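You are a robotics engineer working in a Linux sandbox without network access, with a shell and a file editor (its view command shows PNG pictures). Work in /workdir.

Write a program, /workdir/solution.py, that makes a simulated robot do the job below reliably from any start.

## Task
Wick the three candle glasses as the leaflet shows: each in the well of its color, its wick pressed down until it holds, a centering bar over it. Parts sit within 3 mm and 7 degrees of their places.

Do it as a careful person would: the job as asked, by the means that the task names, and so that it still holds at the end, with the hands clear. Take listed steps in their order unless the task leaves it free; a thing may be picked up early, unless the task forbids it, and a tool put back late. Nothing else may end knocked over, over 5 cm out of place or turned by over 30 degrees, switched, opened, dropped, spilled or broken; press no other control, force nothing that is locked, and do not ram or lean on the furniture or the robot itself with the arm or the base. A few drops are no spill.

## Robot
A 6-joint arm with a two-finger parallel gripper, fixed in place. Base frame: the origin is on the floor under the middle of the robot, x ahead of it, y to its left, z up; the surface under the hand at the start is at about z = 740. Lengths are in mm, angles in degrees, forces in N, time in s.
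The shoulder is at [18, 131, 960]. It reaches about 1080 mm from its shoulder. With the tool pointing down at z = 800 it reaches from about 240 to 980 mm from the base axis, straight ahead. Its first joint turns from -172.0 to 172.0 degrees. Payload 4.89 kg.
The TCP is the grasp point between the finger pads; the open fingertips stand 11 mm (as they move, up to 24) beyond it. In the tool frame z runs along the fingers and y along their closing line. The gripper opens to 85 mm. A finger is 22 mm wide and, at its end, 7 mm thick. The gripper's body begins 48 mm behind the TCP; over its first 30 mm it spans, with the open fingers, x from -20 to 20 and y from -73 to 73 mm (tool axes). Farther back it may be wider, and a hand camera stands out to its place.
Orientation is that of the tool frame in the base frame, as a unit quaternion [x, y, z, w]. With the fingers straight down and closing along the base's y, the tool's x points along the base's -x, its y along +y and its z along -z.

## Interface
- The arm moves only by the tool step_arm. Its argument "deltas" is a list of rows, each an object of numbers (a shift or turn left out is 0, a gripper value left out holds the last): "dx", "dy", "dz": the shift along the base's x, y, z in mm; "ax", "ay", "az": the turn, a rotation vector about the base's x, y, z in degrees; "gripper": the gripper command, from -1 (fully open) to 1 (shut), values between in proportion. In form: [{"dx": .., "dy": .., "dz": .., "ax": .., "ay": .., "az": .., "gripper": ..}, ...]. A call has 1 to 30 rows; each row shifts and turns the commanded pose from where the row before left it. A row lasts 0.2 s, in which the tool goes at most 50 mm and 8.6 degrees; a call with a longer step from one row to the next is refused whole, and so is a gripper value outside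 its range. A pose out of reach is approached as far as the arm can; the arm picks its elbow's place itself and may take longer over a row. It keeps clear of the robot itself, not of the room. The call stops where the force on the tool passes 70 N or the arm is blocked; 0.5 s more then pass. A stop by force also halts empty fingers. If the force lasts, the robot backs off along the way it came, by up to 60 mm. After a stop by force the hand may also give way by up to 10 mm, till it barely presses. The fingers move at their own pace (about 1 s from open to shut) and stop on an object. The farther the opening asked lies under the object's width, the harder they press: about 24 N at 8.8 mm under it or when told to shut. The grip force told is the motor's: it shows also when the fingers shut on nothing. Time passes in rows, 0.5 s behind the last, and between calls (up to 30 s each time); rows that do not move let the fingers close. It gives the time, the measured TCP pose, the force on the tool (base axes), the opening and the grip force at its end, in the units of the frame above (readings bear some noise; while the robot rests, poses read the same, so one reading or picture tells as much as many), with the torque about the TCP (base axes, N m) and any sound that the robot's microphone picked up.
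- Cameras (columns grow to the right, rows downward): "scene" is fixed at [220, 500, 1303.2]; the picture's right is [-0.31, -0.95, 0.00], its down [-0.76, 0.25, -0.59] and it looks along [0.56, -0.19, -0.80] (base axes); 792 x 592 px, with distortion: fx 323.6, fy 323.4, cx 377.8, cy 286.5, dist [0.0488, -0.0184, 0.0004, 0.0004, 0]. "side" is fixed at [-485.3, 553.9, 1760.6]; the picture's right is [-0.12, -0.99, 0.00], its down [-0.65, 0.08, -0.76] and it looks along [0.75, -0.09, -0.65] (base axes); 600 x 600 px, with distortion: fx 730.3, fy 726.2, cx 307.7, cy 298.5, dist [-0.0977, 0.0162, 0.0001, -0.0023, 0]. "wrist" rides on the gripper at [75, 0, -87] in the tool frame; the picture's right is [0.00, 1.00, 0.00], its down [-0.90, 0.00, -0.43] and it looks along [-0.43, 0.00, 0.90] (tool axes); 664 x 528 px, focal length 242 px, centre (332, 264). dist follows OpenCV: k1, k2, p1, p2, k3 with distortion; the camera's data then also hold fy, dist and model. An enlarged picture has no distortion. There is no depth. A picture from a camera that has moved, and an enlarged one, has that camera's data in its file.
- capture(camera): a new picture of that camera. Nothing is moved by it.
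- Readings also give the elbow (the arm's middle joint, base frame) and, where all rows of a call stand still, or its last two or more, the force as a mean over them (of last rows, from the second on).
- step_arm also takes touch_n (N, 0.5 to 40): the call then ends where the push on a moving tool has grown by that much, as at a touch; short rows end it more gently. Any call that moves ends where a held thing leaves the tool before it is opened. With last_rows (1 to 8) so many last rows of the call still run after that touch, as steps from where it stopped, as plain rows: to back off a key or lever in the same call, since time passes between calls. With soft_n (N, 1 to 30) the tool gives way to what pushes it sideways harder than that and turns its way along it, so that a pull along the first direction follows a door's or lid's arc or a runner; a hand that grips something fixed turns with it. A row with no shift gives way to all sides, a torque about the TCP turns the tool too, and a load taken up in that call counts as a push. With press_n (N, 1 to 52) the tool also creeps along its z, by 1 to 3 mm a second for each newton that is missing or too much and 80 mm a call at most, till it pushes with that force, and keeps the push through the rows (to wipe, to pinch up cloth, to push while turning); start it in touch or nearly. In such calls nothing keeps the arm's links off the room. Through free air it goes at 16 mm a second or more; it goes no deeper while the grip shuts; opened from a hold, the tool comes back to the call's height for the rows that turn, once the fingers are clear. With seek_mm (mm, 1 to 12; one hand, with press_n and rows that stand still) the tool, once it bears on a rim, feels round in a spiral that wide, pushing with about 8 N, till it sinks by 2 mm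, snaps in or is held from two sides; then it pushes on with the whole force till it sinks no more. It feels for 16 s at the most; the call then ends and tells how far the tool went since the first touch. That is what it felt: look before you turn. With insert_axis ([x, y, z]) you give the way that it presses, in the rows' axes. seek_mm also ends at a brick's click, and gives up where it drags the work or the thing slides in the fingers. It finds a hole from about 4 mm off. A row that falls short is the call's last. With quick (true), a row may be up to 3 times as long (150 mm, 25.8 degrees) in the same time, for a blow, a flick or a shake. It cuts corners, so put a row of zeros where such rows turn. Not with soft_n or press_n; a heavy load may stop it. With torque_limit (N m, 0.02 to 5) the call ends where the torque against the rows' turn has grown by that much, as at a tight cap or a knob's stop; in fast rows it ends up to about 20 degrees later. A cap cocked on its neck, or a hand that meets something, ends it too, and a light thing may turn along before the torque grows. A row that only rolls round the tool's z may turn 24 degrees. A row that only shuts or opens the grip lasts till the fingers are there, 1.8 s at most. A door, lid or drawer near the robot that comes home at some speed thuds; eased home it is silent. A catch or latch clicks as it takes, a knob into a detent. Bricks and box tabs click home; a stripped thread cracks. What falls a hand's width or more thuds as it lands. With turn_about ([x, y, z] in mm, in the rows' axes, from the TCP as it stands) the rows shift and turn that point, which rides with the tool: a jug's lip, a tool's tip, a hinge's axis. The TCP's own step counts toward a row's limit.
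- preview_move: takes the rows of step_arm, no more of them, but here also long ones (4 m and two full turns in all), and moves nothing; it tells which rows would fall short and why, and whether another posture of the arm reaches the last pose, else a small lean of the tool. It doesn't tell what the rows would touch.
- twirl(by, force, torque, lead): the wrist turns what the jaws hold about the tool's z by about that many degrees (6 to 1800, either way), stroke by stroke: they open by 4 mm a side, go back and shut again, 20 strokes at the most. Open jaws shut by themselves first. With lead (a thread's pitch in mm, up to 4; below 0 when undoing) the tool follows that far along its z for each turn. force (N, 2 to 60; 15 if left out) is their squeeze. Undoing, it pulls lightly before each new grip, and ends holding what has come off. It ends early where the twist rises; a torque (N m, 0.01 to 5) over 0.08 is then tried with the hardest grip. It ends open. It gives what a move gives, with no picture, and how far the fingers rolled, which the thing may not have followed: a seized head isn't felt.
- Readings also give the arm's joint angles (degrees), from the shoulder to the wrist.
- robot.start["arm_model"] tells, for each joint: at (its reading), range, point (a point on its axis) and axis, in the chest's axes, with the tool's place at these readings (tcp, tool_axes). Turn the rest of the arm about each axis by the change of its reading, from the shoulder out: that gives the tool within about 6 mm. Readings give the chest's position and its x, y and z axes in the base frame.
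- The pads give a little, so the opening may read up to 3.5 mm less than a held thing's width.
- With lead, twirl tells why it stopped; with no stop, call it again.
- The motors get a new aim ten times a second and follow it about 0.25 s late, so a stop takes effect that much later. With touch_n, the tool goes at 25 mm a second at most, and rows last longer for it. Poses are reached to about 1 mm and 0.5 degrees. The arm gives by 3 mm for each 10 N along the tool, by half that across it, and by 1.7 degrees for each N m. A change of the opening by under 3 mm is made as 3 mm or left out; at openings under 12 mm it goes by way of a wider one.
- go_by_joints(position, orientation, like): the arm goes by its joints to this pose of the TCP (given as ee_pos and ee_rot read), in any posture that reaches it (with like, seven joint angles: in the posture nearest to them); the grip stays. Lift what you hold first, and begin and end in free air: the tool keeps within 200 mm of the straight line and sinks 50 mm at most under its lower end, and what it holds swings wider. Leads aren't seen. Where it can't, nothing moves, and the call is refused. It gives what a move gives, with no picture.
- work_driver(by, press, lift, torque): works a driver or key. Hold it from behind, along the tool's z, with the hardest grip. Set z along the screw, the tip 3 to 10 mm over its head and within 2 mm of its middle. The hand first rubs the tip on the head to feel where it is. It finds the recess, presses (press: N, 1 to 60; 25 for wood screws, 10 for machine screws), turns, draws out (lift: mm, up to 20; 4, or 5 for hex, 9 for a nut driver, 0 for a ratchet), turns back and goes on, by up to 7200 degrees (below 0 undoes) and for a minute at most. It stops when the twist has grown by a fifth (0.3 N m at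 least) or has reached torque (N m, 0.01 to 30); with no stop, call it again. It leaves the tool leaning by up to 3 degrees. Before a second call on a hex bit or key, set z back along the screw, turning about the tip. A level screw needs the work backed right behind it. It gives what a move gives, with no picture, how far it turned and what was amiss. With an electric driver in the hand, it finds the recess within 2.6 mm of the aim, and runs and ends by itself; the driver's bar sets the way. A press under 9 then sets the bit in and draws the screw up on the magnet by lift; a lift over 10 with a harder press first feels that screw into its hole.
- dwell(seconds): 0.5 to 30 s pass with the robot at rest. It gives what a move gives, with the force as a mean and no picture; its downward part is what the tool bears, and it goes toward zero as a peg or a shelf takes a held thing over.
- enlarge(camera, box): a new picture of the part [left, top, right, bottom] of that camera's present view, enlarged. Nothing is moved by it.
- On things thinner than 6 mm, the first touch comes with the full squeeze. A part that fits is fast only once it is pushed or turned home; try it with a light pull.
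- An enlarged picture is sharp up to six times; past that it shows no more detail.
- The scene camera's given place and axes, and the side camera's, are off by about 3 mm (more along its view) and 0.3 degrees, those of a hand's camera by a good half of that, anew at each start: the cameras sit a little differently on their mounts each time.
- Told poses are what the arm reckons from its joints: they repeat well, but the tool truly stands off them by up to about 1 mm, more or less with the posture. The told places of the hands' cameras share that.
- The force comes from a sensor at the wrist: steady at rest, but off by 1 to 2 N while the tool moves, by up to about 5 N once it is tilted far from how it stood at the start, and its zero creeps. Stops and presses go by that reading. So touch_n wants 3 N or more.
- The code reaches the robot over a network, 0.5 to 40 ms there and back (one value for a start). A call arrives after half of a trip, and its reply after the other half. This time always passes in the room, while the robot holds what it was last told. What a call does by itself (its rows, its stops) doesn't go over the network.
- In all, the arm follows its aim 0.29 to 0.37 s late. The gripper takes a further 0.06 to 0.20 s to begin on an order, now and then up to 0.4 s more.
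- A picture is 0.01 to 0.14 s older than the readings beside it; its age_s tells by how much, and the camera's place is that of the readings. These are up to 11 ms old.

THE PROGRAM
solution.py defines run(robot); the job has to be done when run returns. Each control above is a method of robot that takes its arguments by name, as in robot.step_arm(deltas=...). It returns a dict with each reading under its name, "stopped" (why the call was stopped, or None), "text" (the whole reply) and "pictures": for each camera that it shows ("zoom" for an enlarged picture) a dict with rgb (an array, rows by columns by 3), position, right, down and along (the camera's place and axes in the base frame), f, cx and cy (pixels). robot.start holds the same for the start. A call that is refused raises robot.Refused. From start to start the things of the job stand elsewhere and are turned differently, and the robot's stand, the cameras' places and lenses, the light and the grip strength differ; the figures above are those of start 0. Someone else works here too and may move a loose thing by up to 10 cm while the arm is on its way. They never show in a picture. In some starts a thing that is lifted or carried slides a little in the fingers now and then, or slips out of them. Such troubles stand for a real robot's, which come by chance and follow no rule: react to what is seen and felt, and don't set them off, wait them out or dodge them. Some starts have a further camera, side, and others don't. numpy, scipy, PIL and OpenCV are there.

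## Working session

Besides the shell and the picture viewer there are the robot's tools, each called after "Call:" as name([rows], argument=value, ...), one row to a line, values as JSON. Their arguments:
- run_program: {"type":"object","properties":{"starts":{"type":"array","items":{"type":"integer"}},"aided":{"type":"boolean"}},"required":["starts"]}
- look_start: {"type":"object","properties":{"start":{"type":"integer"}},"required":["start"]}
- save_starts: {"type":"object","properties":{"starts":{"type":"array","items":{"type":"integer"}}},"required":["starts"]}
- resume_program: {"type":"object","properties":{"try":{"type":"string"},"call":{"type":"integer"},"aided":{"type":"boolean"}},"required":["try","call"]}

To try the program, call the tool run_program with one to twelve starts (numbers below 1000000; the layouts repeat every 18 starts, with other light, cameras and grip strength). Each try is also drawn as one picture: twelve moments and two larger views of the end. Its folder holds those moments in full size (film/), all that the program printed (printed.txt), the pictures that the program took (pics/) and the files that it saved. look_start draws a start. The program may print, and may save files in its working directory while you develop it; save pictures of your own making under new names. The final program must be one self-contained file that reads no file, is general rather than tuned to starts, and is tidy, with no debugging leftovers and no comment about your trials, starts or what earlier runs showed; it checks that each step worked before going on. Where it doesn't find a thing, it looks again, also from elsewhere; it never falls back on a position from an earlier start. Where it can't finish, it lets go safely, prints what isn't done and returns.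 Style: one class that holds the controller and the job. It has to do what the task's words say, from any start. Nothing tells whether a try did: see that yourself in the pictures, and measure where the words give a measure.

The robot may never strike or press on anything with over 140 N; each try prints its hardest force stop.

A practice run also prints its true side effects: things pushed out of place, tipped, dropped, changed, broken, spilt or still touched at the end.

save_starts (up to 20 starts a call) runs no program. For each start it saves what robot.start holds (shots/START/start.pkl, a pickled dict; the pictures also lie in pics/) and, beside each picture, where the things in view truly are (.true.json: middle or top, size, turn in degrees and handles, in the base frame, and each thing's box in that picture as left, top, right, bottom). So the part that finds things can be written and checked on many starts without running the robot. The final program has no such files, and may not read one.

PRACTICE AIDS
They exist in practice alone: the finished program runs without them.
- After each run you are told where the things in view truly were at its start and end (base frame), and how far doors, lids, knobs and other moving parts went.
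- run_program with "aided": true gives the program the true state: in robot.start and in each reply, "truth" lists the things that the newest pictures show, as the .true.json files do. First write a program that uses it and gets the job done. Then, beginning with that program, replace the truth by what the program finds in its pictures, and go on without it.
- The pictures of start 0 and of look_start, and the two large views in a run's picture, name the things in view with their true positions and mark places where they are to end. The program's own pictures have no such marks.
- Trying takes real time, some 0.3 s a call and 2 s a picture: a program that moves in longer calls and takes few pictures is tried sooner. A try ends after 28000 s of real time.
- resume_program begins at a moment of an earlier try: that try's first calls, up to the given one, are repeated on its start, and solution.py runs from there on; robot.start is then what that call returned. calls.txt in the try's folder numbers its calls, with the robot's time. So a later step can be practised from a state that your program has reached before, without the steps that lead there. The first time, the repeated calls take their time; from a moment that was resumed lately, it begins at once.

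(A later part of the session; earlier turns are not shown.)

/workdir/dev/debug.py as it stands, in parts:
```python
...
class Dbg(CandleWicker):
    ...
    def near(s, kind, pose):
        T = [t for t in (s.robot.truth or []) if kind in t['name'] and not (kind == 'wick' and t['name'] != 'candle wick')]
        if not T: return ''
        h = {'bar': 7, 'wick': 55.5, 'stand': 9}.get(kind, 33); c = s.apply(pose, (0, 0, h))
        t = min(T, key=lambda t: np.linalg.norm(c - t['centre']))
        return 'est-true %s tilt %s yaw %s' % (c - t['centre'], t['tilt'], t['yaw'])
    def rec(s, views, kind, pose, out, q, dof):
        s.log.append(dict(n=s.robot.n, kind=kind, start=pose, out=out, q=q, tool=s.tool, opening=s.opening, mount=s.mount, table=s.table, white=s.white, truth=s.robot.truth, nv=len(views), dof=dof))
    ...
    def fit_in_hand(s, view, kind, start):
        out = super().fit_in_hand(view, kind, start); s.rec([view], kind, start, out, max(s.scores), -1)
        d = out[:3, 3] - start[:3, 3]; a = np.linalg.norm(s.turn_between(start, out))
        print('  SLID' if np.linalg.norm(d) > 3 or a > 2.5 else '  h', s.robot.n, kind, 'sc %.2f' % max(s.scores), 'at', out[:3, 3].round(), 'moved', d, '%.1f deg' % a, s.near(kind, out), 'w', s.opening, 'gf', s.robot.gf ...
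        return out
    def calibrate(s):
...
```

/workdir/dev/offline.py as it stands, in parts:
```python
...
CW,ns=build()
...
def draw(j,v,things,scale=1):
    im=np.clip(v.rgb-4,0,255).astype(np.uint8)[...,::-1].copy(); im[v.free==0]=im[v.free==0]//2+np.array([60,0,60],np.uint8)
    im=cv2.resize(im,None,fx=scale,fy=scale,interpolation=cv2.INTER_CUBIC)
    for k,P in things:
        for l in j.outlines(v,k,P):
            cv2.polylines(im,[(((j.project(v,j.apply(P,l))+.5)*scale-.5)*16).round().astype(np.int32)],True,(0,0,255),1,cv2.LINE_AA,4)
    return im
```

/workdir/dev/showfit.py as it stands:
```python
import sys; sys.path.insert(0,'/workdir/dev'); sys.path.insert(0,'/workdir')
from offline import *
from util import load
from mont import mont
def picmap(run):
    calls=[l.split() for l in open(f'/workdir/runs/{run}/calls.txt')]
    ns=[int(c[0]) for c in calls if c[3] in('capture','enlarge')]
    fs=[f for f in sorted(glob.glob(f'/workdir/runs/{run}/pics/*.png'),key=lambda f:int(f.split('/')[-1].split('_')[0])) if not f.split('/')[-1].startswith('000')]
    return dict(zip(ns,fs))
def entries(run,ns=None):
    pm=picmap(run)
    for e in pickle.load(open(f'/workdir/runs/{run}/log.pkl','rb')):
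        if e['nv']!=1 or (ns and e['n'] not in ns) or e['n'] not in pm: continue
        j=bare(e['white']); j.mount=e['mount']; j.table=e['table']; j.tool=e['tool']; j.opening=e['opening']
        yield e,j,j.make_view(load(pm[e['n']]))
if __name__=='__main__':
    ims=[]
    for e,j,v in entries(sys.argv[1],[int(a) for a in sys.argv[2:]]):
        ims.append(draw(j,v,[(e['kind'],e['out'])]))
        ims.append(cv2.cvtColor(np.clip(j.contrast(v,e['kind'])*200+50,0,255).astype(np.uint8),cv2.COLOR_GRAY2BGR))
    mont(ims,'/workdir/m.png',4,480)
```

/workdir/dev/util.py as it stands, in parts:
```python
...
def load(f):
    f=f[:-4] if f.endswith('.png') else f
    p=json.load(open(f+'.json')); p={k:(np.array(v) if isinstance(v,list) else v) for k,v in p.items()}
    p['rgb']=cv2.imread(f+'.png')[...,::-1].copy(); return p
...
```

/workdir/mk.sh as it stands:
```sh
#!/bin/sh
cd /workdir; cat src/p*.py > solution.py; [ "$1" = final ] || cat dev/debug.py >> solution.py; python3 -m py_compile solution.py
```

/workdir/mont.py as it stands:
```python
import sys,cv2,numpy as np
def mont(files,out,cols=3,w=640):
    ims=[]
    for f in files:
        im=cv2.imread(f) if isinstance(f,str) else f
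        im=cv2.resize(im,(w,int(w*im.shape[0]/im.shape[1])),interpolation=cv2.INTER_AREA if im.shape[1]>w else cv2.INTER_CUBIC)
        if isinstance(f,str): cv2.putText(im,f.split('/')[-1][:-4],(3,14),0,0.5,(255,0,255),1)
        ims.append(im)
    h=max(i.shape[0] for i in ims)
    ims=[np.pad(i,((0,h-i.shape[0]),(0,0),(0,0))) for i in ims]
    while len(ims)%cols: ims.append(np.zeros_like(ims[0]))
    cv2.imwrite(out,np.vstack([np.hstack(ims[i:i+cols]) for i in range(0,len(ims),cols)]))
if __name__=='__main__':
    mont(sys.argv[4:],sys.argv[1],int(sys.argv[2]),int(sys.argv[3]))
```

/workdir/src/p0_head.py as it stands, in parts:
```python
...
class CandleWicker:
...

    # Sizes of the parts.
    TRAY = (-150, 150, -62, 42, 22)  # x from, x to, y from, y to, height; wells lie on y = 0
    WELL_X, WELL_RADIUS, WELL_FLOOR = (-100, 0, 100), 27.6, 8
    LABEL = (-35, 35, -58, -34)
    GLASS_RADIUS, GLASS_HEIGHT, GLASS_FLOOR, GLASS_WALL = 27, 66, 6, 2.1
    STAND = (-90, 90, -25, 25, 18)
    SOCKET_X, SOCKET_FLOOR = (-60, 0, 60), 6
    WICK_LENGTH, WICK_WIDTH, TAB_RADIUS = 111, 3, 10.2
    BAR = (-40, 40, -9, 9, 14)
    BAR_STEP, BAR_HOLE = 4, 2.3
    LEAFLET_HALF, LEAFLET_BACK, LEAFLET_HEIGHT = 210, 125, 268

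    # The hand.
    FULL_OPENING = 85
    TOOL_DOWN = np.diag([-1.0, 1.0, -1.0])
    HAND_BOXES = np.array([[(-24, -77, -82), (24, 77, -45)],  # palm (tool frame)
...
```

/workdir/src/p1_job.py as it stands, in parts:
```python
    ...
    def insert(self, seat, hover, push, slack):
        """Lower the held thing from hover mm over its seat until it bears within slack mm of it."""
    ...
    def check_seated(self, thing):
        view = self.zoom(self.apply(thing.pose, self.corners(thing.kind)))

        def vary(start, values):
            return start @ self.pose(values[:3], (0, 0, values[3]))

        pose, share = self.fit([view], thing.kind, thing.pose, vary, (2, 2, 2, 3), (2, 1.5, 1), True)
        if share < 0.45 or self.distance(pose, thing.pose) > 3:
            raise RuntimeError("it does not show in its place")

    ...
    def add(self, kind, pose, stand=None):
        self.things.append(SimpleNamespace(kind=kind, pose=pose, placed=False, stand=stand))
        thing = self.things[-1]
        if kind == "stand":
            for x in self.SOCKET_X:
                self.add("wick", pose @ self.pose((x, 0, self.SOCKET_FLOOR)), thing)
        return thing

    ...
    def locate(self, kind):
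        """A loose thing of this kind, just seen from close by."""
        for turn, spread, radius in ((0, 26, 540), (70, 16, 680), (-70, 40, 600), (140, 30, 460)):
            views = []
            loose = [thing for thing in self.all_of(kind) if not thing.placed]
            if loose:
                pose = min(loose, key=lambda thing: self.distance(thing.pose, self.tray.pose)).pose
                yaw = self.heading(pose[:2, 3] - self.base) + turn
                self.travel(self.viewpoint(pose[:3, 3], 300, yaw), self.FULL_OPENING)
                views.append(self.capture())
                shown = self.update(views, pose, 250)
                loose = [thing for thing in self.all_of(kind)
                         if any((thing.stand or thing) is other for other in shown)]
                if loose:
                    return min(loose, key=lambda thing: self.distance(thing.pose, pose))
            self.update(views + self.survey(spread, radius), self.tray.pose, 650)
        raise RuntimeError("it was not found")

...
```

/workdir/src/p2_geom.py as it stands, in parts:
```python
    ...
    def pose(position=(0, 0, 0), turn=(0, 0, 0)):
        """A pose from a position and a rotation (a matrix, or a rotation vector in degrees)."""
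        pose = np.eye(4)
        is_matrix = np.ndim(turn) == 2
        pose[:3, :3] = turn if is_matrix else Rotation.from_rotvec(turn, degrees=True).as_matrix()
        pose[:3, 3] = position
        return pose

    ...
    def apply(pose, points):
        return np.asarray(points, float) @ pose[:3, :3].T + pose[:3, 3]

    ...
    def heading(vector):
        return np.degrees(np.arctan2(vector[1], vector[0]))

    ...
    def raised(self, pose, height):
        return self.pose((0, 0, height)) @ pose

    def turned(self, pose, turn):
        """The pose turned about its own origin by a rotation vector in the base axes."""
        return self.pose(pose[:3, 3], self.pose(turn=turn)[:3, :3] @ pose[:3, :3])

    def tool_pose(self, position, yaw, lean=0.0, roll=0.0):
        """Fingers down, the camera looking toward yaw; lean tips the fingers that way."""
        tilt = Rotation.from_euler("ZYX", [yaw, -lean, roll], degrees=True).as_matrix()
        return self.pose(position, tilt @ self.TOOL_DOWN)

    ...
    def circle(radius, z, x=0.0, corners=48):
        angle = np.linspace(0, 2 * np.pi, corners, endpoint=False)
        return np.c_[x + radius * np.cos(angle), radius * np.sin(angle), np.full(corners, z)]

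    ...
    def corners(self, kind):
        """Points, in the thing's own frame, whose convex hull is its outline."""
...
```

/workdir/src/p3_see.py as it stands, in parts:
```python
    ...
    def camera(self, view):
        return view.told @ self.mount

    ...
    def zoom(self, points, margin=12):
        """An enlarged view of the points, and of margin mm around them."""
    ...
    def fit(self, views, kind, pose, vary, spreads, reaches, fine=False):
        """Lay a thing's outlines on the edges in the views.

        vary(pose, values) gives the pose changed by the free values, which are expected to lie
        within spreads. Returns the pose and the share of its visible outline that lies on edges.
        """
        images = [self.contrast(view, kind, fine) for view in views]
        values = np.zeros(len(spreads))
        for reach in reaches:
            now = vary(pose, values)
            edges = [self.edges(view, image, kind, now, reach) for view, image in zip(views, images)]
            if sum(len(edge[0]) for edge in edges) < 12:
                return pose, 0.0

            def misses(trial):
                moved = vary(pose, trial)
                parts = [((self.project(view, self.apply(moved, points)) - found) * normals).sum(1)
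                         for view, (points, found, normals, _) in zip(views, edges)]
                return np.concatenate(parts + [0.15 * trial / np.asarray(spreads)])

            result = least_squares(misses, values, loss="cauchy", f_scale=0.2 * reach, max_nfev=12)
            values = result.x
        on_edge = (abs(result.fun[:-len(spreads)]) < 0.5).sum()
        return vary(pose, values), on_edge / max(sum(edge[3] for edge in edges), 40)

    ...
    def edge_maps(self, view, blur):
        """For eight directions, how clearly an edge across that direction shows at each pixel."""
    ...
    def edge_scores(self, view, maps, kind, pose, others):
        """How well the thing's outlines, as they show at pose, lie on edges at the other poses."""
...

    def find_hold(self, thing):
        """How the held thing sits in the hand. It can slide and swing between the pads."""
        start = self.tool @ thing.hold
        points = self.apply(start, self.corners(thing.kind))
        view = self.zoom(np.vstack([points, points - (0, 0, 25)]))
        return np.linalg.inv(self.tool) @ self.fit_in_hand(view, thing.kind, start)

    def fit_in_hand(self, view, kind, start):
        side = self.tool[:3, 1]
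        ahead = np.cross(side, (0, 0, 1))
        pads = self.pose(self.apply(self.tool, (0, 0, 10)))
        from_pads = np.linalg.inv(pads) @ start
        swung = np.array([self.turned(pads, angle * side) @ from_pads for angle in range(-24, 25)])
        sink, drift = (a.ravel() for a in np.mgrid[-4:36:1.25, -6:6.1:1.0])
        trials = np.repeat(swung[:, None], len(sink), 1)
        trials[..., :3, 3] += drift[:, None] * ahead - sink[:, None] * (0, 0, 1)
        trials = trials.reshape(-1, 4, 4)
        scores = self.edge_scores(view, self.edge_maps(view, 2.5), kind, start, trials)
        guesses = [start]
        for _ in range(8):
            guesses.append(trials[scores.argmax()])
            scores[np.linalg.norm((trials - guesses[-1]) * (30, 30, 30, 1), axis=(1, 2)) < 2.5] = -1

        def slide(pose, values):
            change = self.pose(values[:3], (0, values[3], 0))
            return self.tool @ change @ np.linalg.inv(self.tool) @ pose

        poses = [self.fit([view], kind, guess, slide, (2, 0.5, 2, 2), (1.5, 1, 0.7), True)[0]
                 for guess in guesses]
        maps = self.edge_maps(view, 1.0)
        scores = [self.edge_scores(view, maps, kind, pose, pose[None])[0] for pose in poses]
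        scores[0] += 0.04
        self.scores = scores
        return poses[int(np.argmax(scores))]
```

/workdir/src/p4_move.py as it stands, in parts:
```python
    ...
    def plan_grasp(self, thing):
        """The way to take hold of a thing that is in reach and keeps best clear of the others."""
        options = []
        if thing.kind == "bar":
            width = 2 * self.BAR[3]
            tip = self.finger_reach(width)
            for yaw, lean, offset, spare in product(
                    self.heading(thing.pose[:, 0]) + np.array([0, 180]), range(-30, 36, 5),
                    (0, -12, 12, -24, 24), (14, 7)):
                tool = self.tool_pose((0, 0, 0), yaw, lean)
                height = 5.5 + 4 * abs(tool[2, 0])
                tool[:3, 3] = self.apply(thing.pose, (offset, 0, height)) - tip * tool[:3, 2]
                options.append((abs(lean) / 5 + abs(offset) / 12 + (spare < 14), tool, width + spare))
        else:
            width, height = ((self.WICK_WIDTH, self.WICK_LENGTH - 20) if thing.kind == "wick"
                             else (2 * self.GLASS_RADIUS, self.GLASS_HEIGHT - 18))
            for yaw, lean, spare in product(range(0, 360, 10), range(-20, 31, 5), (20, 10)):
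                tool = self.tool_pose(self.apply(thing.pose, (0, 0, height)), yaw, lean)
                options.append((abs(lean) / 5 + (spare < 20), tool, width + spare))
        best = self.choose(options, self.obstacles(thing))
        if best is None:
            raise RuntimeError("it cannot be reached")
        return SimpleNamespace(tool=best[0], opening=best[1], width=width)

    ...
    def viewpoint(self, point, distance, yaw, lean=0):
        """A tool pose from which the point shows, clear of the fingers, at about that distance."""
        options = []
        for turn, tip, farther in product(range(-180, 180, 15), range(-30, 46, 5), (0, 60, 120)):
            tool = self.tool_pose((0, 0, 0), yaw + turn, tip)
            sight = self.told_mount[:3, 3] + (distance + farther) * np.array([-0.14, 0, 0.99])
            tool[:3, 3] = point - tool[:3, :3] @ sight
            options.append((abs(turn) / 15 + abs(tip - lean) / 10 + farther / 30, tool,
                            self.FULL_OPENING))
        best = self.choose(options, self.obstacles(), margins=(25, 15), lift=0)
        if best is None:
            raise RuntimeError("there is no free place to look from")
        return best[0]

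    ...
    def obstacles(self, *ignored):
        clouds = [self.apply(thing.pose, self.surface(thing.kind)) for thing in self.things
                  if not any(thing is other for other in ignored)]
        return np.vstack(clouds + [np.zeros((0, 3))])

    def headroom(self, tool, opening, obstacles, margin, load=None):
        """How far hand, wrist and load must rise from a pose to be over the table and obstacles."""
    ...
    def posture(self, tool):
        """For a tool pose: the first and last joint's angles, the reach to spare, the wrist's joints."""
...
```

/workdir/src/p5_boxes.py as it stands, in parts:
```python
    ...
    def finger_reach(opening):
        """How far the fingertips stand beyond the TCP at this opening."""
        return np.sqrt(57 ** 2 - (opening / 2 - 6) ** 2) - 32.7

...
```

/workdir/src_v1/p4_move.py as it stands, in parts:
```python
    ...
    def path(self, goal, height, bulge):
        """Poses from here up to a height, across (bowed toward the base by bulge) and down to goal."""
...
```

```bash
cd /workdir && cat > dev/showhand.py <<'E'
import sys; sys.path.insert(0,'/workdir/dev')
from showfit import *
ims=[]
for a in sys.argv[1:]:
    run,ns=a.split(':')
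    for e,j,v in entries(run,[int(x) for x in ns.split(',')]):
        im=np.clip(v.rgb-4,0,255).astype(np.uint8)[...,::-1].copy(); print(run,e['n'],im.shape,v.lens[0,0])
        ims.append(im)
mont(ims,'/workdir/m.png',4,400)
E
rm -f m.png; python3 dev/showhand.py 013_start4:116,119,121,146,148,161,164,166
```

```text
013_start4 116 (528, 664, 3) 784.7
013_start4 119 (528, 664, 3) 794.4
013_start4 121 (528, 664, 3) 794.4
013_start4 146 (528, 664, 3) 789.5
013_start4 148 (528, 664, 3) 961.7
013_start4 161 (528, 664, 3) 789.5
013_start4 164 (528, 664, 3) 799.4
013_start4 166 (528, 664, 3) 799.4
```

View /workdir/m.png

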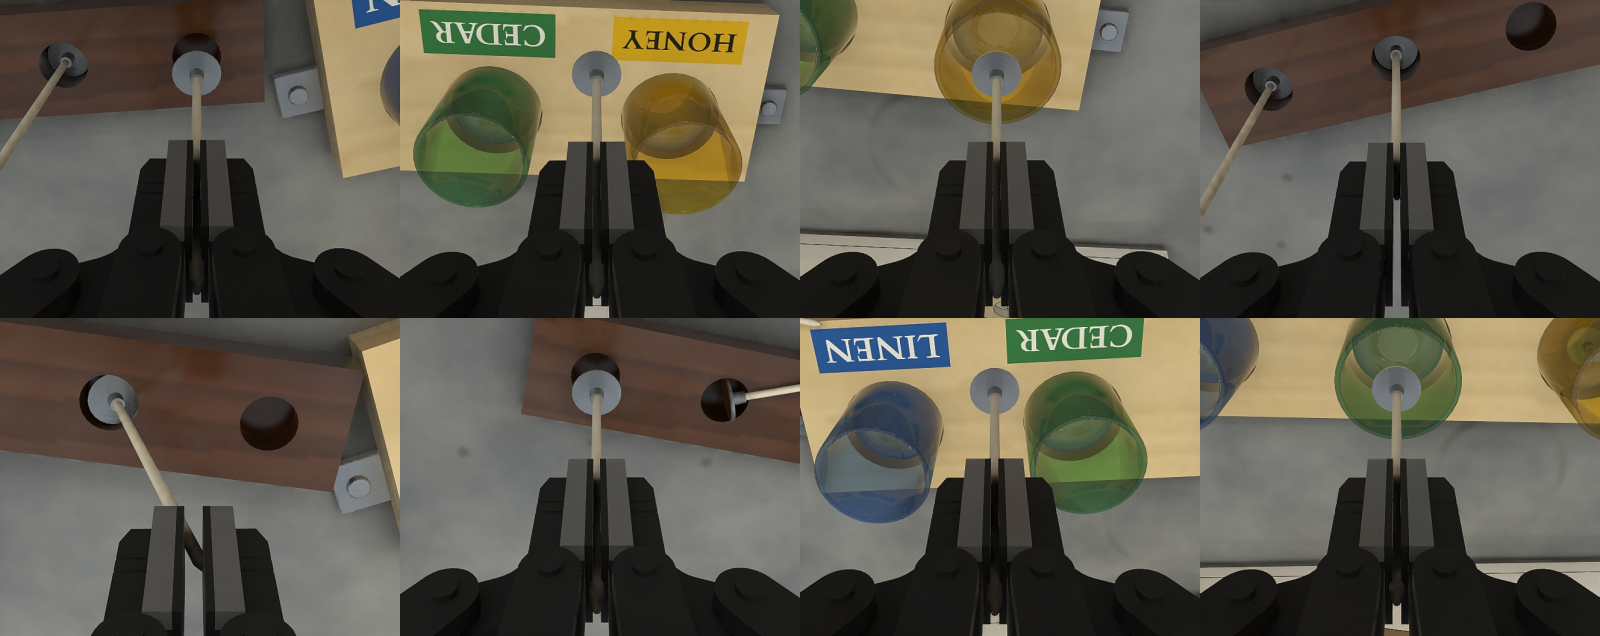

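```bash
cd /workdir && head -24 runs/013_start10/log.txt | cut -c1-200; echo; grep -n "bar" runs/013_start8/log.txt | tail -22 | cut -c1-200; grep map runs/013_start8/log.txt
```

```text
  f 21 tray 10 q 1.00 [549.9 694.1 740. ] moved [ 2.4 -1.9 -0. ] 
mount [-2.1  0.2  1.2] table 739.98
map [('tray', [550, 694]), ('leaflet', [647, 808]), ('stand', [747, 419]), ('yellow', [513, 833]), ('green', [371, 505]), ('blue', [317, 807]), ('bar', [488, 535]), ('bar', [651, 353]), ('bar', [565, 
G 24 t 57.4 yellow [514.1 833.1 740. ] lean 15 roll 3 open 74
  f 26 yellow 3 q 0.89 [514.4 833.5 740. ] moved [-0.  -0.1  0. ] est-true [-1.6  1.5 -0. ] tilt 0 yaw 137.0
  h 34 yellow sc 0.18 at [515. 834. 770.] moved [0.2 1.6 0.2] 1.4 deg est-true [-0.8  1.   0.3] tilt 0 yaw 137.0 w 54.5 gf 28.6
  h 36 yellow sc 0.15 at [479. 764. 770.] moved [ 0.1 -0.4 -0.5] 0.8 deg est-true [-1.   1.4 -0.1] tilt 1 yaw 141.0 w 54.5 gf 28.1
  . 40 ['stopped in row 9: the force on the tool changed by as much as was aske'] [479.6, 763.9, 806.6] 54.5 [0.3, 0.7, -0.9]
  p 46 off [1.4 1.4 9.8] F [1.7 3.3 8.1] calls 7 []
    T 50 yellow glass [480.0, 764.0, 781.0] tilt 0 yaw 142.0
  f 50 yellow 4 q 0.32 [473.8 758.3 760. ] moved [-4.9 -6.  12. ] est-true [-6.2 -5.7 12. ] tilt 0 yaw 142.0
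yellow glass: it does not show in its place
  ! 86 ['out of reach, approached as far as the arm can: row 4 (row 4: the arm '] [205.4, 420.0, 1180.4] 85.2 [0.1, 0.5, 0.2]
yellow glass: the arm was stopped on its way
  ! 121 ['out of reach, approached as far as the arm can: row 4 (row 4: the arm '] [211.5, 416.2, 1179.9] 85.2 [0.0, 0.7, 0.8]
yellow glass: the arm was stopped on its way
  ! 156 ['out of reach, approached as far as the arm can: row 4 (row 4: the arm '] [212.8, 415.9, 1181.5] 85.2 [-0.2, 0.0, 0.3]
yellow glass: the arm was stopped on its way
yellow glass: it was not found
yellow glass: it was not found
yellow glass: it was not found
yellow glass: it was not found
Stopped: the yellow glass could not be put in place. Not done: yellow glass, green glass, blue glass, yellow wick, green wick, blue wick, yellow bar, green bar, blue bar.

65:  h 201 bar sc 0.37 at [448. 497. 814.] moved [ 0.2 -0.3  0.3] 0.0 deg est-true [ 0.6 -0.1 -1.6] tilt 0 yaw -27.0 w 17.9 gf 35.2
66:  h 203 bar sc 0.39 at [462. 523. 865.] moved [ 0.1  0.  -0.4] 0.3 deg est-true [ 0.7 -0.8 -2.2] tilt 0 yaw -36.0 w 17.9 gf 35.9
67:  h 205 bar sc 0.38 at [480. 551. 872.] moved [-0.3  0.3  0.7] 0.6 deg est-true [ 1.  -1.  -1.1] tilt 0 yaw -45.0 w 17.9 gf 36.1
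70:    T 216 centering bar [481.0, 552.0, 817.0] tilt 0 yaw -45.0
71:  f 216 bar 4 q 0.98 [480.8 551.7 808.9] moved [-0.1  0.2 -0.1] est-true [-0.2 -0.3 -1.1] tilt 0 yaw -45.0
72:G 218 t 475.8 bar [687.6 344.3 739. ] lean 15 roll 4 open 32
73:  f 220 bar 3 q 1.00 [688.  344.9 739. ] moved [0. 0. 0.] est-true [-0.  -1.1 -1. ] tilt 0 yaw -167.0
74:  h 226 bar sc 0.38 at [688. 346. 768.] moved [ 0.2  0.8 -1.1] 0.5 deg est-true [ 0.2 -0.3 -2.3] tilt 0 yaw -167.0 w 17.9 gf 36.1
75:  h 229 bar sc 0.36 at [526. 416. 824.] moved [-0.2 -0.6 -0.3] 0.7 deg est-true [ 0.4  0.  -2. ] tilt 0 yaw 143.0 w 17.9 gf 35.9
76:  h 231 bar sc 0.40 at [534. 437. 863.] moved [-0.2  0.2 -0.1] 0.2 deg est-true [-0.3  0.  -2.1] tilt 0 yaw 140.0 w 17.9 gf 36.0
77:  h 233 bar sc 0.41 at [551. 480. 873.] moved [-0.1  0.2  0.3] 0.3 deg est-true [-0.3 -0.7 -2.5] tilt 0 yaw 135.0 w 17.9 gf 35.8
80:    T 244 centering bar [552.0, 481.0, 817.0] tilt 0 yaw 135.0
81:  f 244 bar 4 q 0.98 [551.4 480.3 808.4] moved [-0.1 -0.4 -0.6] est-true [-0.6 -0.7 -1.6] tilt 0 yaw 135.0
82:blue bar: it cannot be reached
83:blue bar: it cannot be reached
84:blue bar: it cannot be reached
85:blue bar: it cannot be reached
86:blue bar: it cannot be reached
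87:blue bar: it cannot be reached
88:blue bar: it cannot be reached
89:blue bar: it cannot be reached
90:Stopped: the blue bar could not be put in place. Not done: blue bar.
map [('tray', [552, 481]), ('leaflet', [714, 521]), ('stand', [787, 245]), ('yellow', [405, 483]), ('green', [412, 658]), ('blue', [315, 339]), ('bar', [954, 350]), ('bar', [688, 344]), ('bar', [505, 381])]
```

```bash
cd /workdir && rm -f m.png && python3 - <<'E'
import sys; sys.path.insert(0,'dev')
from showfit import *
ims=[]
for e,j,v in entries('013_start10',[50]):
    ims+= [draw(j,v,[(e['kind'],e['start'])]),draw(j,v,[(e['kind'],e['out'])])]
for e,j,v in entries('013_start10',[34,36]):
    ims+= [draw(j,v,[(e['kind'],e['out'])])]
mont(ims,'m.png',4,420)
E
grep -h "^  f .* 4 q" runs/013_start*/log.txt | cut -c1-130
```

```text
  f 46 yellow 4 q 0.78 [480.6 621.7 747.5] moved [ 0.   0.3 -0.1] est-true [ 0.6 -0.3 -0.5] tilt 0 yaw -73.0
  f 73 green 4 q 0.78 [551.8 551.2 747.1] moved [ 0.2  0.3 -0.5] est-true [-0.2  0.2 -0.9] tilt 0 yaw -140.0
  f 97 blue 4 q 0.77 [622.6 480.4 747.1] moved [ 0.  -0.2 -0.5] est-true [ 0.6 -0.6 -0.9] tilt 0 yaw 115.0
  f 220 bar 4 q 0.98 [480.6 621.5 809.2] moved [ 0.   0.1 -0.4] est-true [-0.4 -0.5 -0.8] tilt 0 yaw 135.0
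  f 252 bar 4 q 0.98 [551.  551.6 809.7] moved [-0.6  0.6  0.1] est-true [ 0.  -0.4 -0.3] tilt 0 yaw 135.0
  f 277 bar 4 q 0.96 [623.5 480.5 809.2] moved [ 1.  -0.  -0.3] est-true [ 0.5 -0.5 -0.8] tilt 0 yaw 135.0
  f 50 yellow 4 q 0.32 [473.8 758.3 760. ] moved [-4.9 -6.  12. ] est-true [-6.2 -5.7 12. ] tilt 0 yaw 142.0
  f 44 yellow 4 q 0.77 [553.  621.6 746.7] moved [ 0.6  0.2 -0.3] est-true [ 1.  -0.4 -1.3] tilt 0 yaw 127.0
  f 75 green 4 q 0.78 [623.  550.2 746.7] moved [-0.1 -0.5 -0.3] est-true [ 1.  -0.8 -1.3] tilt 0 yaw -135.0
  f 103 blue 4 q 0.79 [693.8 479.6 746.6] moved [ 0.1 -0.2 -0.4] est-true [ 0.8 -1.4 -1.4] tilt 0 yaw 45.0
  f 47 yellow 4 q 0.76 [339.1 622.7 748.1] moved [0.6 0.9 0.1] est-true [0.1 0.7 0.1] tilt 0 yaw 161.0
  f 72 green 4 q 0.83 [409.7 551.5 748.3] moved [ 0.1 -0.1  0.3] est-true [-0.3  0.5  0.3] tilt 0 yaw 152.0
  f 103 blue 4 q 0.79 [480.2 481.3 747.9] moved [-0.6 -0.1 -0.1] est-true [-0.8  0.3 -0.1] tilt 0 yaw 177.0
  f 49 yellow 4 q 0.73 [481.6 551.5 746.4] moved [ 0.6  0.1 -0.6] est-true [ 0.6 -0.5 -1.6] tilt 0 yaw -47.0
  f 71 green 4 q 0.79 [551.8 480.6 746.3] moved [ 0.3 -0.1 -0.7] est-true [ 0.8 -0.4 -1.7] tilt 0 yaw 32.0
  f 96 blue 4 q 0.71 [622.8 409.8 745.8] moved [ 0.7 -0.  -1.2] est-true [ 0.8 -0.2 -2.2] tilt 0 yaw -95.0
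  f 216 bar 4 q 0.98 [480.8 551.7 808.9] moved [-0.1  0.2 -0.1] est-true [-0.2 -0.3 -1.1] tilt 0 yaw -45.0
  f 244 bar 4 q 0.98 [551.4 480.3 808.4] moved [-0.1 -0.4 -0.6] est-true [-0.6 -0.7 -1.6] tilt 0 yaw 135.0
  f 47 yellow 4 q 0.77 [517.4 516.3 746.8] moved [ 0.3  0.2 -0.1] est-true [ 1.4 -0.7 -1.2] tilt 0 yaw -154.0
  f 74 green 4 q 0.75 [588.3 445.  746.7] moved [ 0.4 -0.6 -0.2] est-true [ 1.3 -1.  -1.3] tilt 0 yaw -10.0
  f 104 blue 4 q 0.75 [658.7 374.3 746.1] moved [-0.1 -0.9 -0.8] est-true [ 1.7 -0.7 -1.9] tilt 0 yaw -3.0
```

View /workdir/m.png

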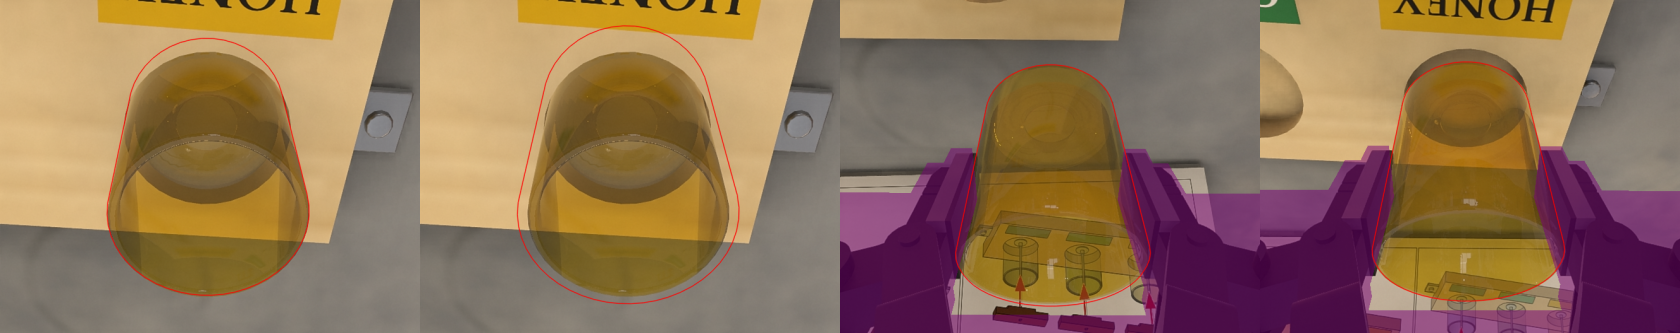

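```bash
cd /workdir && cat > dev/t_reach.py <<'E'
import sys; sys.path.insert(0,'/workdir/dev')
from offline import *
st=pickle.load(open('/workdir/shots/8/start.pkl','rb'))
class R: start=st
j=CW(R)
print(j.base,j.shoulder_height,j.links,j.side_offset,j.wrist_offset,j.tool_length)
b=j.add('bar',j.pose((954,350,740),(0,0,-157)))
for yaw in (23,):
  for lean in range(10,50,5):
    t=j.tool_pose((0,0,0),yaw,lean); h=5.5+4*abs(t[2,0]); t[:3,3]=j.apply(b.pose,(0,0,h))-j.finger_reach(18)*t[:3,2]
    print(lean,t[:3,3],'spare %.0f %.0f'%(j.posture(t).spare,j.posture(j.raised(t,80)).spare),'roll %.0f'%j.posture(t).roll,'head %.1f'%j.headroom(t,32,np.zeros((0,3)),5))
E
python3 dev/t_reach.py; python3 - <<'E'
import json,glob
for s in range(18):
    T=json.load(open(glob.glob(f'/workdir/shots/{s}/pics/*scene.true.json')[0]))
    T=T if isinstance(T,list) else T.get('things',T)
    import numpy as np
    print(s,[(t['name'].split()[-1],round(np.hypot(*t['centre'][:2])),round((t['yaw']-np.degrees(np.arctan2(t['centre'][1],t['centre'][0]))+90)%180-90)) for t in T if np.hypot(*t['centre'][:2])>900 and 'leaflet' not in t['name']])
E
```

```text
[59.9  0.1] 960.0 [np.float64(424.95372579697425), np.float64(391.94466289380057)] 134.0032 99.92127999999995 242.06545999999997
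10 [950.13 348.36 770.05] spare 1 -6 roll -10 head -4.0
15 [948.23 347.55 769.93] spare 22 16 roll -10 head -3.3
20 [946.37 346.76 769.63] spare 42 38 roll -10 head -2.7
25 [944.58 346.   769.14] spare 61 58 roll -10 head -2.1
30 [942.85 345.27 768.48] spare 77 76 roll -10 head -1.4
35 [941.21 344.57 767.63] spare 91 93 roll -9 head -0.9
40 [939.67 343.92 766.63] spare 103 107 roll -9 head -0.3
45 [938.23 343.31 765.46] spare 112 118 roll -9 head 6.7
0 [('glass', 908, -16), ('glass', 950, -53), ('bar', 1035, -13)]
1 [('glass', 938, -37), ('wick', 910, -64)]
2 [('glass', 904, 79), ('bar', 1051, 5), ('wick', 911, -65), ('wick', 937, -62)]
3 []
4 []
5 [('wick', 923, -56)]
6 [('glass', 948, -54)]
7 [('glass', 945, -31), ('wick', 914, -71), ('wick', 935, -68), ('wick', 959, -65)]
8 [('bar', 1017, 3)]
9 [('bar', 979, 49)]
10 [('glass', 979, 79)]
11 [('glass', 942, 11)]
12 []
13 []
14 []
15 []
16 [('glass', 980, 50), ('wick', 922, -82), ('wick', 932, -78), ('wick', 946, -75)]
17 []
```

```bash
cd /workdir && cat >> dev/t_reach.py <<'E'
print(st['arm_model']['range'])
import json
T=json.load(open(glob.glob('/workdir/shots/8/pics/*scene.true.json')[0])); T=T if isinstance(T,list) else T.get('things',T)
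for t in T:
    if 'leaflet' in t['name'] or 'bar' in t['name']: print(t)
E
python3 dev/t_reach.py | tail -5; ls runs/013_start8/pics | tail -8; rm -f m.png; python3 mont.py m.png 3 560 runs/013_start8/pics/000_scene.png $(ls runs/013_start8/pics/*wrist.png | tail -1) $(ls runs/013_start8/film/* | tail -1)
```

```text
45 [938.23 343.31 765.46] spare 112 118 roll -9 head 6.7
[[-170.0, 170.0], [-95.0, 112.0], [0.0, 0.0], [2.0, 164.0], [-66.0, 273.0], [-170.0, 170.0], [-175.0, 175.0]]
{'name': 'centering bar', 'centre': [505.0, 382.0, 747.0], 'size': [80.0, 18.0, 14.0], 'yaw': 18.0, 'tilt': 0, 'foot_top_z': [740.0, 754.0], 'box': [254, 299, 298, 332]}
{'name': 'centering bar', 'centre': [954.0, 351.0, 747.0], 'size': [80.0, 18.0, 14.0], 'yaw': -157.0, 'tilt': 0, 'foot_top_z': [740.0, 754.0], 'box': [-29, 368, 32, 407]}
{'name': 'centering bar', 'centre': [688.0, 346.0, 747.0], 'size': [80.0, 18.0, 14.0], 'yaw': -167.0, 'tilt': 0, 'foot_top_z': [740.0, 754.0], 'box': [145, 315, 196, 348]}
319_wrist.json
319_wrist.png
322_wrist.json
322_wrist.png
325_wrist.json
325_wrist.png
329_wrist.json
329_wrist.png
```

View /workdir/m.png

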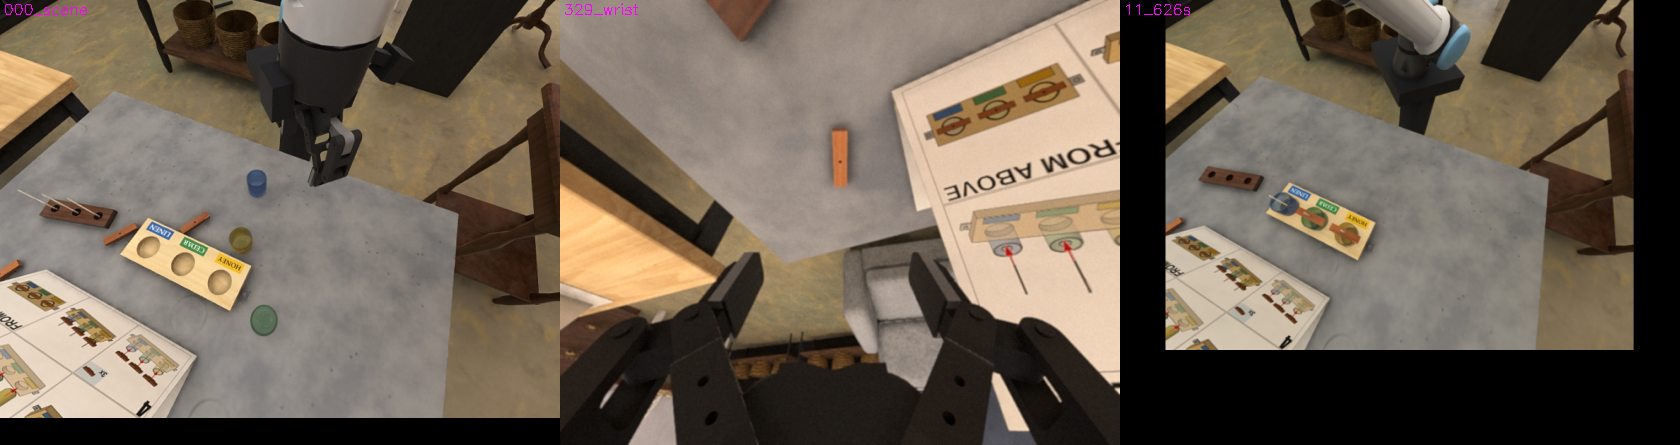

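```bash
cd /workdir && cat > dev/t_reach.py <<'E'
import sys; sys.path.insert(0,'/workdir/dev')
from offline import *
st=pickle.load(open('/workdir/shots/8/start.pkl','rb'))
class R: start=st
j=CW(R)
L=[e for e in pickle.load(open('/workdir/runs/013_start8/log.pkl','rb')) if e['kind']=='leaflet']
e=max(L,key=lambda e:e['q']); print(e['out'][:3,3],j.heading(e['out'][:,0]),e['q'])
j.add('leaflet',e['out'])
b=j.add('bar',j.pose((954,350,740),(0,0,-157)))
ob=j.obstacles(b)
print('bar in leaflet frame',j.apply(np.linalg.inv(e['out']),b.pose[:3,3]))
for lean in range(10,50,5):
    row=[]
    for off in (0,12,24,32):
        t=j.tool_pose((0,0,0),23,lean); h=5.5+4*abs(t[2,0]); t[:3,3]=j.apply(b.pose,(off,0,h))-j.finger_reach(18)*t[:3,2]
        ok=[m for m in (20,15,10,7,4,1.5,0,-5,-10,-20) if j.headroom(t,25,ob,m)<=0]
        row.append(ok[0] if ok else None)
    print(lean,row)
E
python3 dev/t_reach.py
```

```text
[714.13 520.63 740.  ] -45.41083137485151 0.5910290237467019
bar in leaflet frame [289.91  51.04   0.  ]
10 [-5, -10, -10, -10]
15 [-10, -10, -10, -10]
20 [-10, -10, -10, -5]
25 [-10, -10, -5, -5]
30 [-10, -10, -5, 1.5]
35 [-10, -10, 0, 7]
40 [None, None, None, None]
45 [None, None, None, None]
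```

```bash
cd /workdir && cat > dev/t_wick.py <<'E'
import sys; sys.path.insert(0,'/workdir/dev')
from showfit import *
# free circle fit of the tab in every in-hand picture: centre pixel direction and apparent radius
for run in sys.argv[1:]:
  for e,j,v in entries(run):
    if e['dof']!=-1 or e['kind']!='wick': continue
    T=[t for t in e['truth'] if t['name']=='candle wick']
    t=min(T,key=lambda t:np.linalg.norm(j.apply(e['start'],(0,0,55))-t['centre']))
    if t['tilt']>0: continue
    true=j.pose(np.array(t['centre'])-(0,0,55.5))
    maps=j.edge_maps(v,1.0)
    cam=j.camera(v)[:3,3]; best=[]
    for dz in (-12,-8,-4,0,4,8,12):
        d=cam-true[:3,3]; P=j.pose(true[:3,3]+d/d[2]*dz)
        g=np.mgrid[-3:3.1:.2,-3:3.1:.2].reshape(2,-1).T
        tr=np.array([j.pose((*x,0))@P for x in g]) 
        j.outlines=lambda view,kind,pose,fine=False:[j.circle(10.2,1)]
        s=j.edge_scores(v,maps,'wick',P,tr); best.append(s.max())
    print(run[4:],e['n'],np.round(best,2))
E
python3 dev/t_wick.py 013_start1 013_start2 013_start9 013_start4 | head -40
```

```text
start1 110 [0.2  0.32 0.39 0.4  0.36 0.25 0.12]
start1 113 [0.14 0.22 0.24 0.22 0.18 0.11 0.1 ]
start1 115 [0.27 0.32 0.34 0.35 0.32 0.25 0.11]
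start1 139 [0.22 0.33 0.38 0.39 0.35 0.22 0.12]
start1 171 [0.23 0.35 0.39 0.39 0.34 0.19 0.12]
start1 174 [0.18 0.23 0.24 0.21 0.16 0.12 0.11]
start1 176 [0.16 0.24 0.26 0.29 0.23 0.12 0.11]
start2 119 [0.22 0.33 0.38 0.39 0.36 0.24 0.12]
start2 122 [0.16 0.2  0.2  0.18 0.14 0.09 0.07]
start2 126 [0.26 0.31 0.33 0.34 0.32 0.24 0.1 ]
start2 148 [0.23 0.33 0.37 0.38 0.35 0.25 0.12]
start2 188 [0.22 0.34 0.38 0.38 0.34 0.2  0.11]
start9 115 [0.27 0.37 0.41 0.4  0.34 0.16 0.12]
start9 118 [0.29 0.35 0.36 0.33 0.24 0.11 0.1 ]
start9 169 [0.26 0.36 0.4  0.4  0.34 0.18 0.11]
start9 172 [0.29 0.36 0.36 0.31 0.21 0.11 0.11]
start9 222 [0.25 0.35 0.4  0.38 0.32 0.16 0.1 ]
start9 225 [0.28 0.35 0.36 0.32 0.22 0.11 0.12]
start4 116 [0.23 0.36 0.42 0.41 0.35 0.23 0.12]
start4 119 [0.24 0.33 0.37 0.36 0.3  0.17 0.11]
start4 121 [0.24 0.32 0.35 0.37 0.34 0.27 0.12]
start4 146 [0.23 0.21 0.21 0.18 0.16 0.14 0.13]
start4 161 [0.23 0.36 0.41 0.42 0.36 0.21 0.13]
start4 164 [0.24 0.33 0.36 0.35 0.28 0.17 0.1 ]
start4 166 [0.23 0.31 0.35 0.37 0.33 0.21 0.1 ]
```

```bash
cd /workdir && python3 - <<'E'
import re
s=open('src/p3_see.py').read()
s=s.replace('''            result = least_squares(misses, values, loss="cauchy", f_scale=0.2 * reach, max_nfev=12)
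''','''            result = least_squares(misses, values, bounds=(-3 * spreads, 3 * spreads),
                                   loss="cauchy", f_scale=0.2 * reach, max_nfev=12)
''').replace("0.15 * trial / np.asarray(spreads)","0.15 * trial / spreads").replace("        values = np.zeros(len(spreads))\n","        values, spreads = np.zeros(len(spreads)), np.asarray(spreads, float)\n")
open('src/p3_see.py','w').write(s)
s=open('src/p0_head.py').read().replace("111, 3, 10.2","111, 3, 10.05"); open('src/p0_head.py','w').write(s)
E
cat > dev/t_share.py <<'E'
import sys; sys.path.insert(0,'/workdir/dev')
from showfit import *
from collections import defaultdict
R=defaultdict(list)
for run in sys.argv[1:]:
  for e,j,v in entries(run):
    if e['dof']!=-1: continue
    k=e['kind']; st=e['out']
    if k=='wick':
        T=[t for t in e['truth'] if t['name']=='candle wick']
        t=min(T,key=lambda t:np.linalg.norm(j.apply(e['start'],(0,0,55))-t['centre']))
        if t['tilt']>0 or e['n']==146: continue
        st=j.pose(np.array(t['centre'])-(0,0,55.5))
    def slide(pose, values):
        change = j.pose(values[:3], (0, values[3], 0))
        return j.tool @ change @ np.linalg.inv(j.tool) @ pose
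    sp=(0.01,.5,3,0.01) if k=='wick' else (2,.5,2,2)
    maps=j.edge_maps(v,1.0); row=[]
    for dz,sw in ((0,0),(5,0),(12,0),(25,0),(0,4),(0,-4),(0,9)):
        P=j.pose((0,0,dz))@j.tool@j.pose(turn=(0,sw,0))@np.linalg.inv(j.tool)@st
        Q,q=j.fit([v],k,P,slide,sp,(1.5,1,.7),True)
        err=np.linalg.norm(Q[:3,3]-st[:3,3])
        R[k if k in('wick','bar') else 'glass',dz,sw].append((q,j.edge_scores(v,maps,k,Q,Q[None])[0],err))
for key in sorted(R):
    a=np.array(R[key]); ok=a[:,2]<(4.5 if key[0]=='wick' else 2)
    f=lambda x:'%.2f..%.2f'%(x.min(),x.max()) if len(x) else '-'
    print(key,'conv',ok.sum(),'share',f(a[ok,0]),'sc',f(a[ok,1]),'| wrong',(~ok).sum(),'share',f(a[~ok,0]),'sc',f(a[~ok,1]))
E
python3 dev/t_share.py 013_start1 013_start2 013_start9 013_start4 013_start8 013_start10
```

```text
('bar', 0, -4) conv 22 share 0.94..1.00 sc 0.28..0.38 | wrong 1 share 0.83..0.83 sc 0.23..0.23
('bar', 0, 0) conv 23 share 0.94..1.00 sc 0.28..0.38 | wrong 0 share - sc -
('bar', 0, 4) conv 23 share 0.94..1.00 sc 0.28..0.38 | wrong 0 share - sc -
('bar', 0, 9) conv 19 share 0.69..0.89 sc 0.22..0.30 | wrong 4 share 0.59..0.67 sc 0.16..0.22
('bar', 5, 0) conv 18 share 0.93..1.00 sc 0.28..0.38 | wrong 5 share 0.58..0.81 sc 0.13..0.24
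('bar', 12, 0) conv 0 share - sc - | wrong 23 share 0.33..0.67 sc 0.03..0.17
('bar', 25, 0) conv 0 share - sc - | wrong 23 share 0.00..0.69 sc 0.00..0.17
('glass', 0, -4) conv 27 share 0.63..0.93 sc 0.06..0.16 | wrong 8 share 0.60..0.85 sc 0.06..0.17
('glass', 0, 0) conv 35 share 0.69..0.97 sc 0.11..0.19 | wrong 0 share - sc -
('glass', 0, 4) conv 21 share 0.61..0.97 sc 0.10..0.19 | wrong 14 share 0.40..0.86 sc 0.04..0.17
('glass', 0, 9) conv 20 share 0.60..0.84 sc 0.06..0.15 | wrong 15 share 0.37..0.68 sc 0.01..0.11
('glass', 5, 0) conv 22 share 0.64..0.89 sc 0.09..0.18 | wrong 13 share 0.42..0.80 sc 0.00..0.16
('glass', 12, 0) conv 0 share - sc - | wrong 35 share 0.43..0.80 sc 0.03..0.12
('glass', 25, 0) conv 0 share - sc - | wrong 35 share 0.00..0.47 sc 0.01..0.08
('wick', 0, -4) conv 0 share - sc - | wrong 28 share 0.23..0.46 sc -0.02..0.12
('wick', 0, 0) conv 28 share 0.85..0.94 sc 0.16..0.32 | wrong 0 share - sc -
('wick', 0, 4) conv 0 share - sc - | wrong 28 share 0.37..0.65 sc 0.01..0.18
('wick', 0, 9) conv 0 share - sc - | wrong 28 share 0.32..0.46 sc 0.02..0.11
('wick', 5, 0) conv 28 share 0.85..0.95 sc 0.16..0.31 | wrong 0 share - sc -
('wick', 12, 0) conv 11 share 0.48..0.74 sc 0.04..0.17 | wrong 17 share 0.38..0.54 sc 0.01..0.13
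('wick', 25, 0) conv 0 share - sc - | wrong 28 share 0.28..0.49 sc -0.02..0.12
```

```bash
cd /workdir && python3 - <<'E'
s=open('src/p3_see.py').read()
i=s.index("    def find_hold(self, thing):")
s=s[:i]+'''    def find_hold(self, thing):
        """How the held thing sits in the hand. It can slide and swing between the pads."""
        start = self.tool @ thing.hold
        points = self.apply(start, self.corners(thing.kind))
        view = self.zoom(np.vstack([points, points - (0, 0, 30)]))
        pose, share = self.fit_in_hand(view, thing.kind, start)
        if share < 0.5:
            raise RuntimeError("it does not show in the hand")
        return np.linalg.inv(self.tool) @ pose

    def fit_in_hand(self, view, kind, start):
        """The held thing's pose, searched round start, and the share of its outline that shows."""
        if kind == "wick":  # its small tab tells little of depth, so only clear swings are taken
            swings, spreads = range(-24, 25, 3), (0.01, 0.5, 3, 0.01)
            sink, drift = (a.ravel() for a in np.mgrid[-30:46:1.5, 0:1])
        else:
            swings, spreads = range(-24, 25), (2, 0.5, 2, 2)
            sink, drift = (a.ravel() for a in np.mgrid[-4:36:1.25, -6:6.1:1.0])
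        side = self.tool[:3, 1]
        pads = self.pose(self.apply(self.tool, (0, 0, 10)))
        swung = [self.turned(pads, angle * side) @ np.linalg.inv(pads) @ start for angle in swings]
        trials = np.repeat(np.array(swung)[:, None], len(sink), 1)
        trials[..., :3, 3] += np.outer(drift, np.cross(side, (0, 0, 1))) - np.outer(sink, (0, 0, 1))
        trials = trials.reshape(-1, 4, 4)
        scores = self.edge_scores(view, self.edge_maps(view, 2.5), kind, start, trials)
        guesses = [start]
        for _ in range(8):
            guesses.append(trials[scores.argmax()])
            scores[np.linalg.norm((trials - guesses[-1]) * (30, 30, 30, 1), axis=(1, 2)) < 2.5] = -1

        def slide(pose, values):
            shift = values[0] * np.cross(side, (0, 0, 1)) + values[1] * side + (0, 0, values[2])
            return self.pose(shift) @ self.turned(pads, values[3] * side) @ np.linalg.inv(pads) @ pose

        fits = [self.fit([view], kind, guess, slide, spreads, (1.5, 1, 0.7), True) for guess in guesses]
        maps = self.edge_maps(view, 1.0)
        scores = [self.edge_scores(view, maps, kind, pose, pose[None])[0] + share / 4
                  for pose, share in fits]
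        scores[0] += 0.06
        return fits[int(np.argmax(scores))]
'''
open('src/p3_see.py','w').write(s)
s=open('src/p1_job.py').read()
s=s.replace('''        pose, share = self.fit([view], thing.kind, thing.pose, vary, (2, 2, 2, 3), (2, 1.5, 1), True)
''','''        play = 1 if thing.kind == "bar" else 0.3
        pose, share = self.fit([view], thing.kind, thing.pose, vary, (play, play, 3, 3), (2, 1.5, 1),
                               thing.kind == "bar")
''').replace("(140, 30, 460)","(140, 30, 520)")
open('src/p1_job.py','w').write(s)
s=open('src/p4_move.py').read()
s=s.replace("range(-30, 36, 5),\n                    (0, -12, 12, -24, 24), (14, 7)):","range(-30, 46, 5),\n                    (0, -12, 12, -24, 24, -32, 32), (14, 7)):").replace("height = 5.5 + 4 * abs(tool[2, 0])","height = max(5.5 + 4 * abs(tool[2, 0]), 2.5 + 11.5 * abs(tool[2, 0]))")
open('src/p4_move.py','w').write(s)
s=open('dev/debug.py').read()
s=s.replace("out = super().fit_in_hand(view, kind, start); s.rec([view], kind, start, out, max(s.scores), -1)","out, q = super().fit_in_hand(view, kind, start); s.rec([view], kind, start, out, q, -1)").replace("'sc %.2f' % max(s.scores)","'t %.0f q %.2f' % (s.robot.t, q)").replace("""'gf', s.robot.gf)
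        return out""","""'gf', s.robot.gf)
        return out, q""")
open('dev/debug.py','w').write(s)
E
cat > dev/t_hand.py <<'E'
import sys; sys.path.insert(0,'/workdir/dev')
from showfit import *
from collections import defaultdict
R=defaultdict(list)
for run in sys.argv[1:]:
  for e,j,v in entries(run):
    k=e['kind']
    if e['dof']==4 and k!='bar':
        def vary(start, values): return start @ j.pose(values[:3], (0, 0, values[3]))
        for dz in (0,6):
            P,q=j.fit([v],k,j.raised(e['start'],-dz),vary,(.3,.3,3,3),(2,1.5,1)); R['seat',dz].append((q,P[2,3]-e['start'][2,3]+dz))
    if e['dof']!=-1 or k!='wick': continue
    T=[t for t in e['truth'] if t['name']=='candle wick']
    t=min(T,key=lambda t:np.linalg.norm(j.apply(e['start'],(0,0,55))-t['centre']))
    if t['tilt']>0: continue
    true=j.pose(np.array(t['centre'])-(0,0,55.5))
    for dz,sw in ((0,0),(10,0),(30,0),(0,7)):
        P=j.pose((0,0,dz))@j.tool@j.pose(turn=(0,sw,0))@np.linalg.inv(j.tool)@true
        Q,q=j.fit_in_hand(v,k,P); R[dz,sw].append((q,np.linalg.norm((Q-true)[:2,3]),abs((Q-true)[2,3]),np.degrees(np.arccos(min(1,Q[2,2])))))
for k in R: a=np.array(R[k]); print(k,len(a),'min',a.min(0),'med',np.median(a,0),'max',a.max(0))
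E
time python3 dev/t_hand.py 013_start1 013_start2 013_start9 013_start4 013_start8 013_start10
```

```text
('seat', 0) 16 min [ 0.51 -2.74] med [ 0.71 -0.42] max [0.79 0.12]
('seat', 6) 16 min [0.51 3.34] med [0.69 5.45] max [0.79 6.11]
(0, 0) 29 min [0.77 0.02 0.05 0.  ] med [0.9  0.65 0.48 0.  ] max [0.94 1.48 2.48 0.  ]
(10, 0) 29 min [0.6  0.03 0.19 0.  ] med [0.92 0.7  1.   0.  ] max [ 0.98  5.27 26.32  3.  ]
(30, 0) 29 min [0.   0.   0.07 0.  ] med [0.91 0.95 1.67 0.  ] max [ 0.98 12.76 30.   15.  ]
(0, 7) 29 min [0.41 1.57 2.13 1.  ] med [0.89 1.87 3.57 2.  ] max [ 0.96 10.94  6.27  7.  ]
real	1m7.236s
user	1m3.260s
sys	0m3.760s
```

```bash
cd /workdir && ./mk.sh && python3 - <<'E'
import sys; sys.path.insert(0,'/workdir/dev')
from showfit import *
for e,j,v in entries('013_start4',[146,148]):
    Q,q=j.fit_in_hand(v,'wick',e['start']); print(e['n'],q,Q[:3,3]-e['start'][:3,3],np.degrees(np.arccos(min(1,Q[2,2]))))
E
```

```text
146 0.7804878048780488 [  3.86   1.79 -39.31] 2.884174668896904
148 0.6078431372549019 [29.35 13.52 32.59] 23.413682142189668
```

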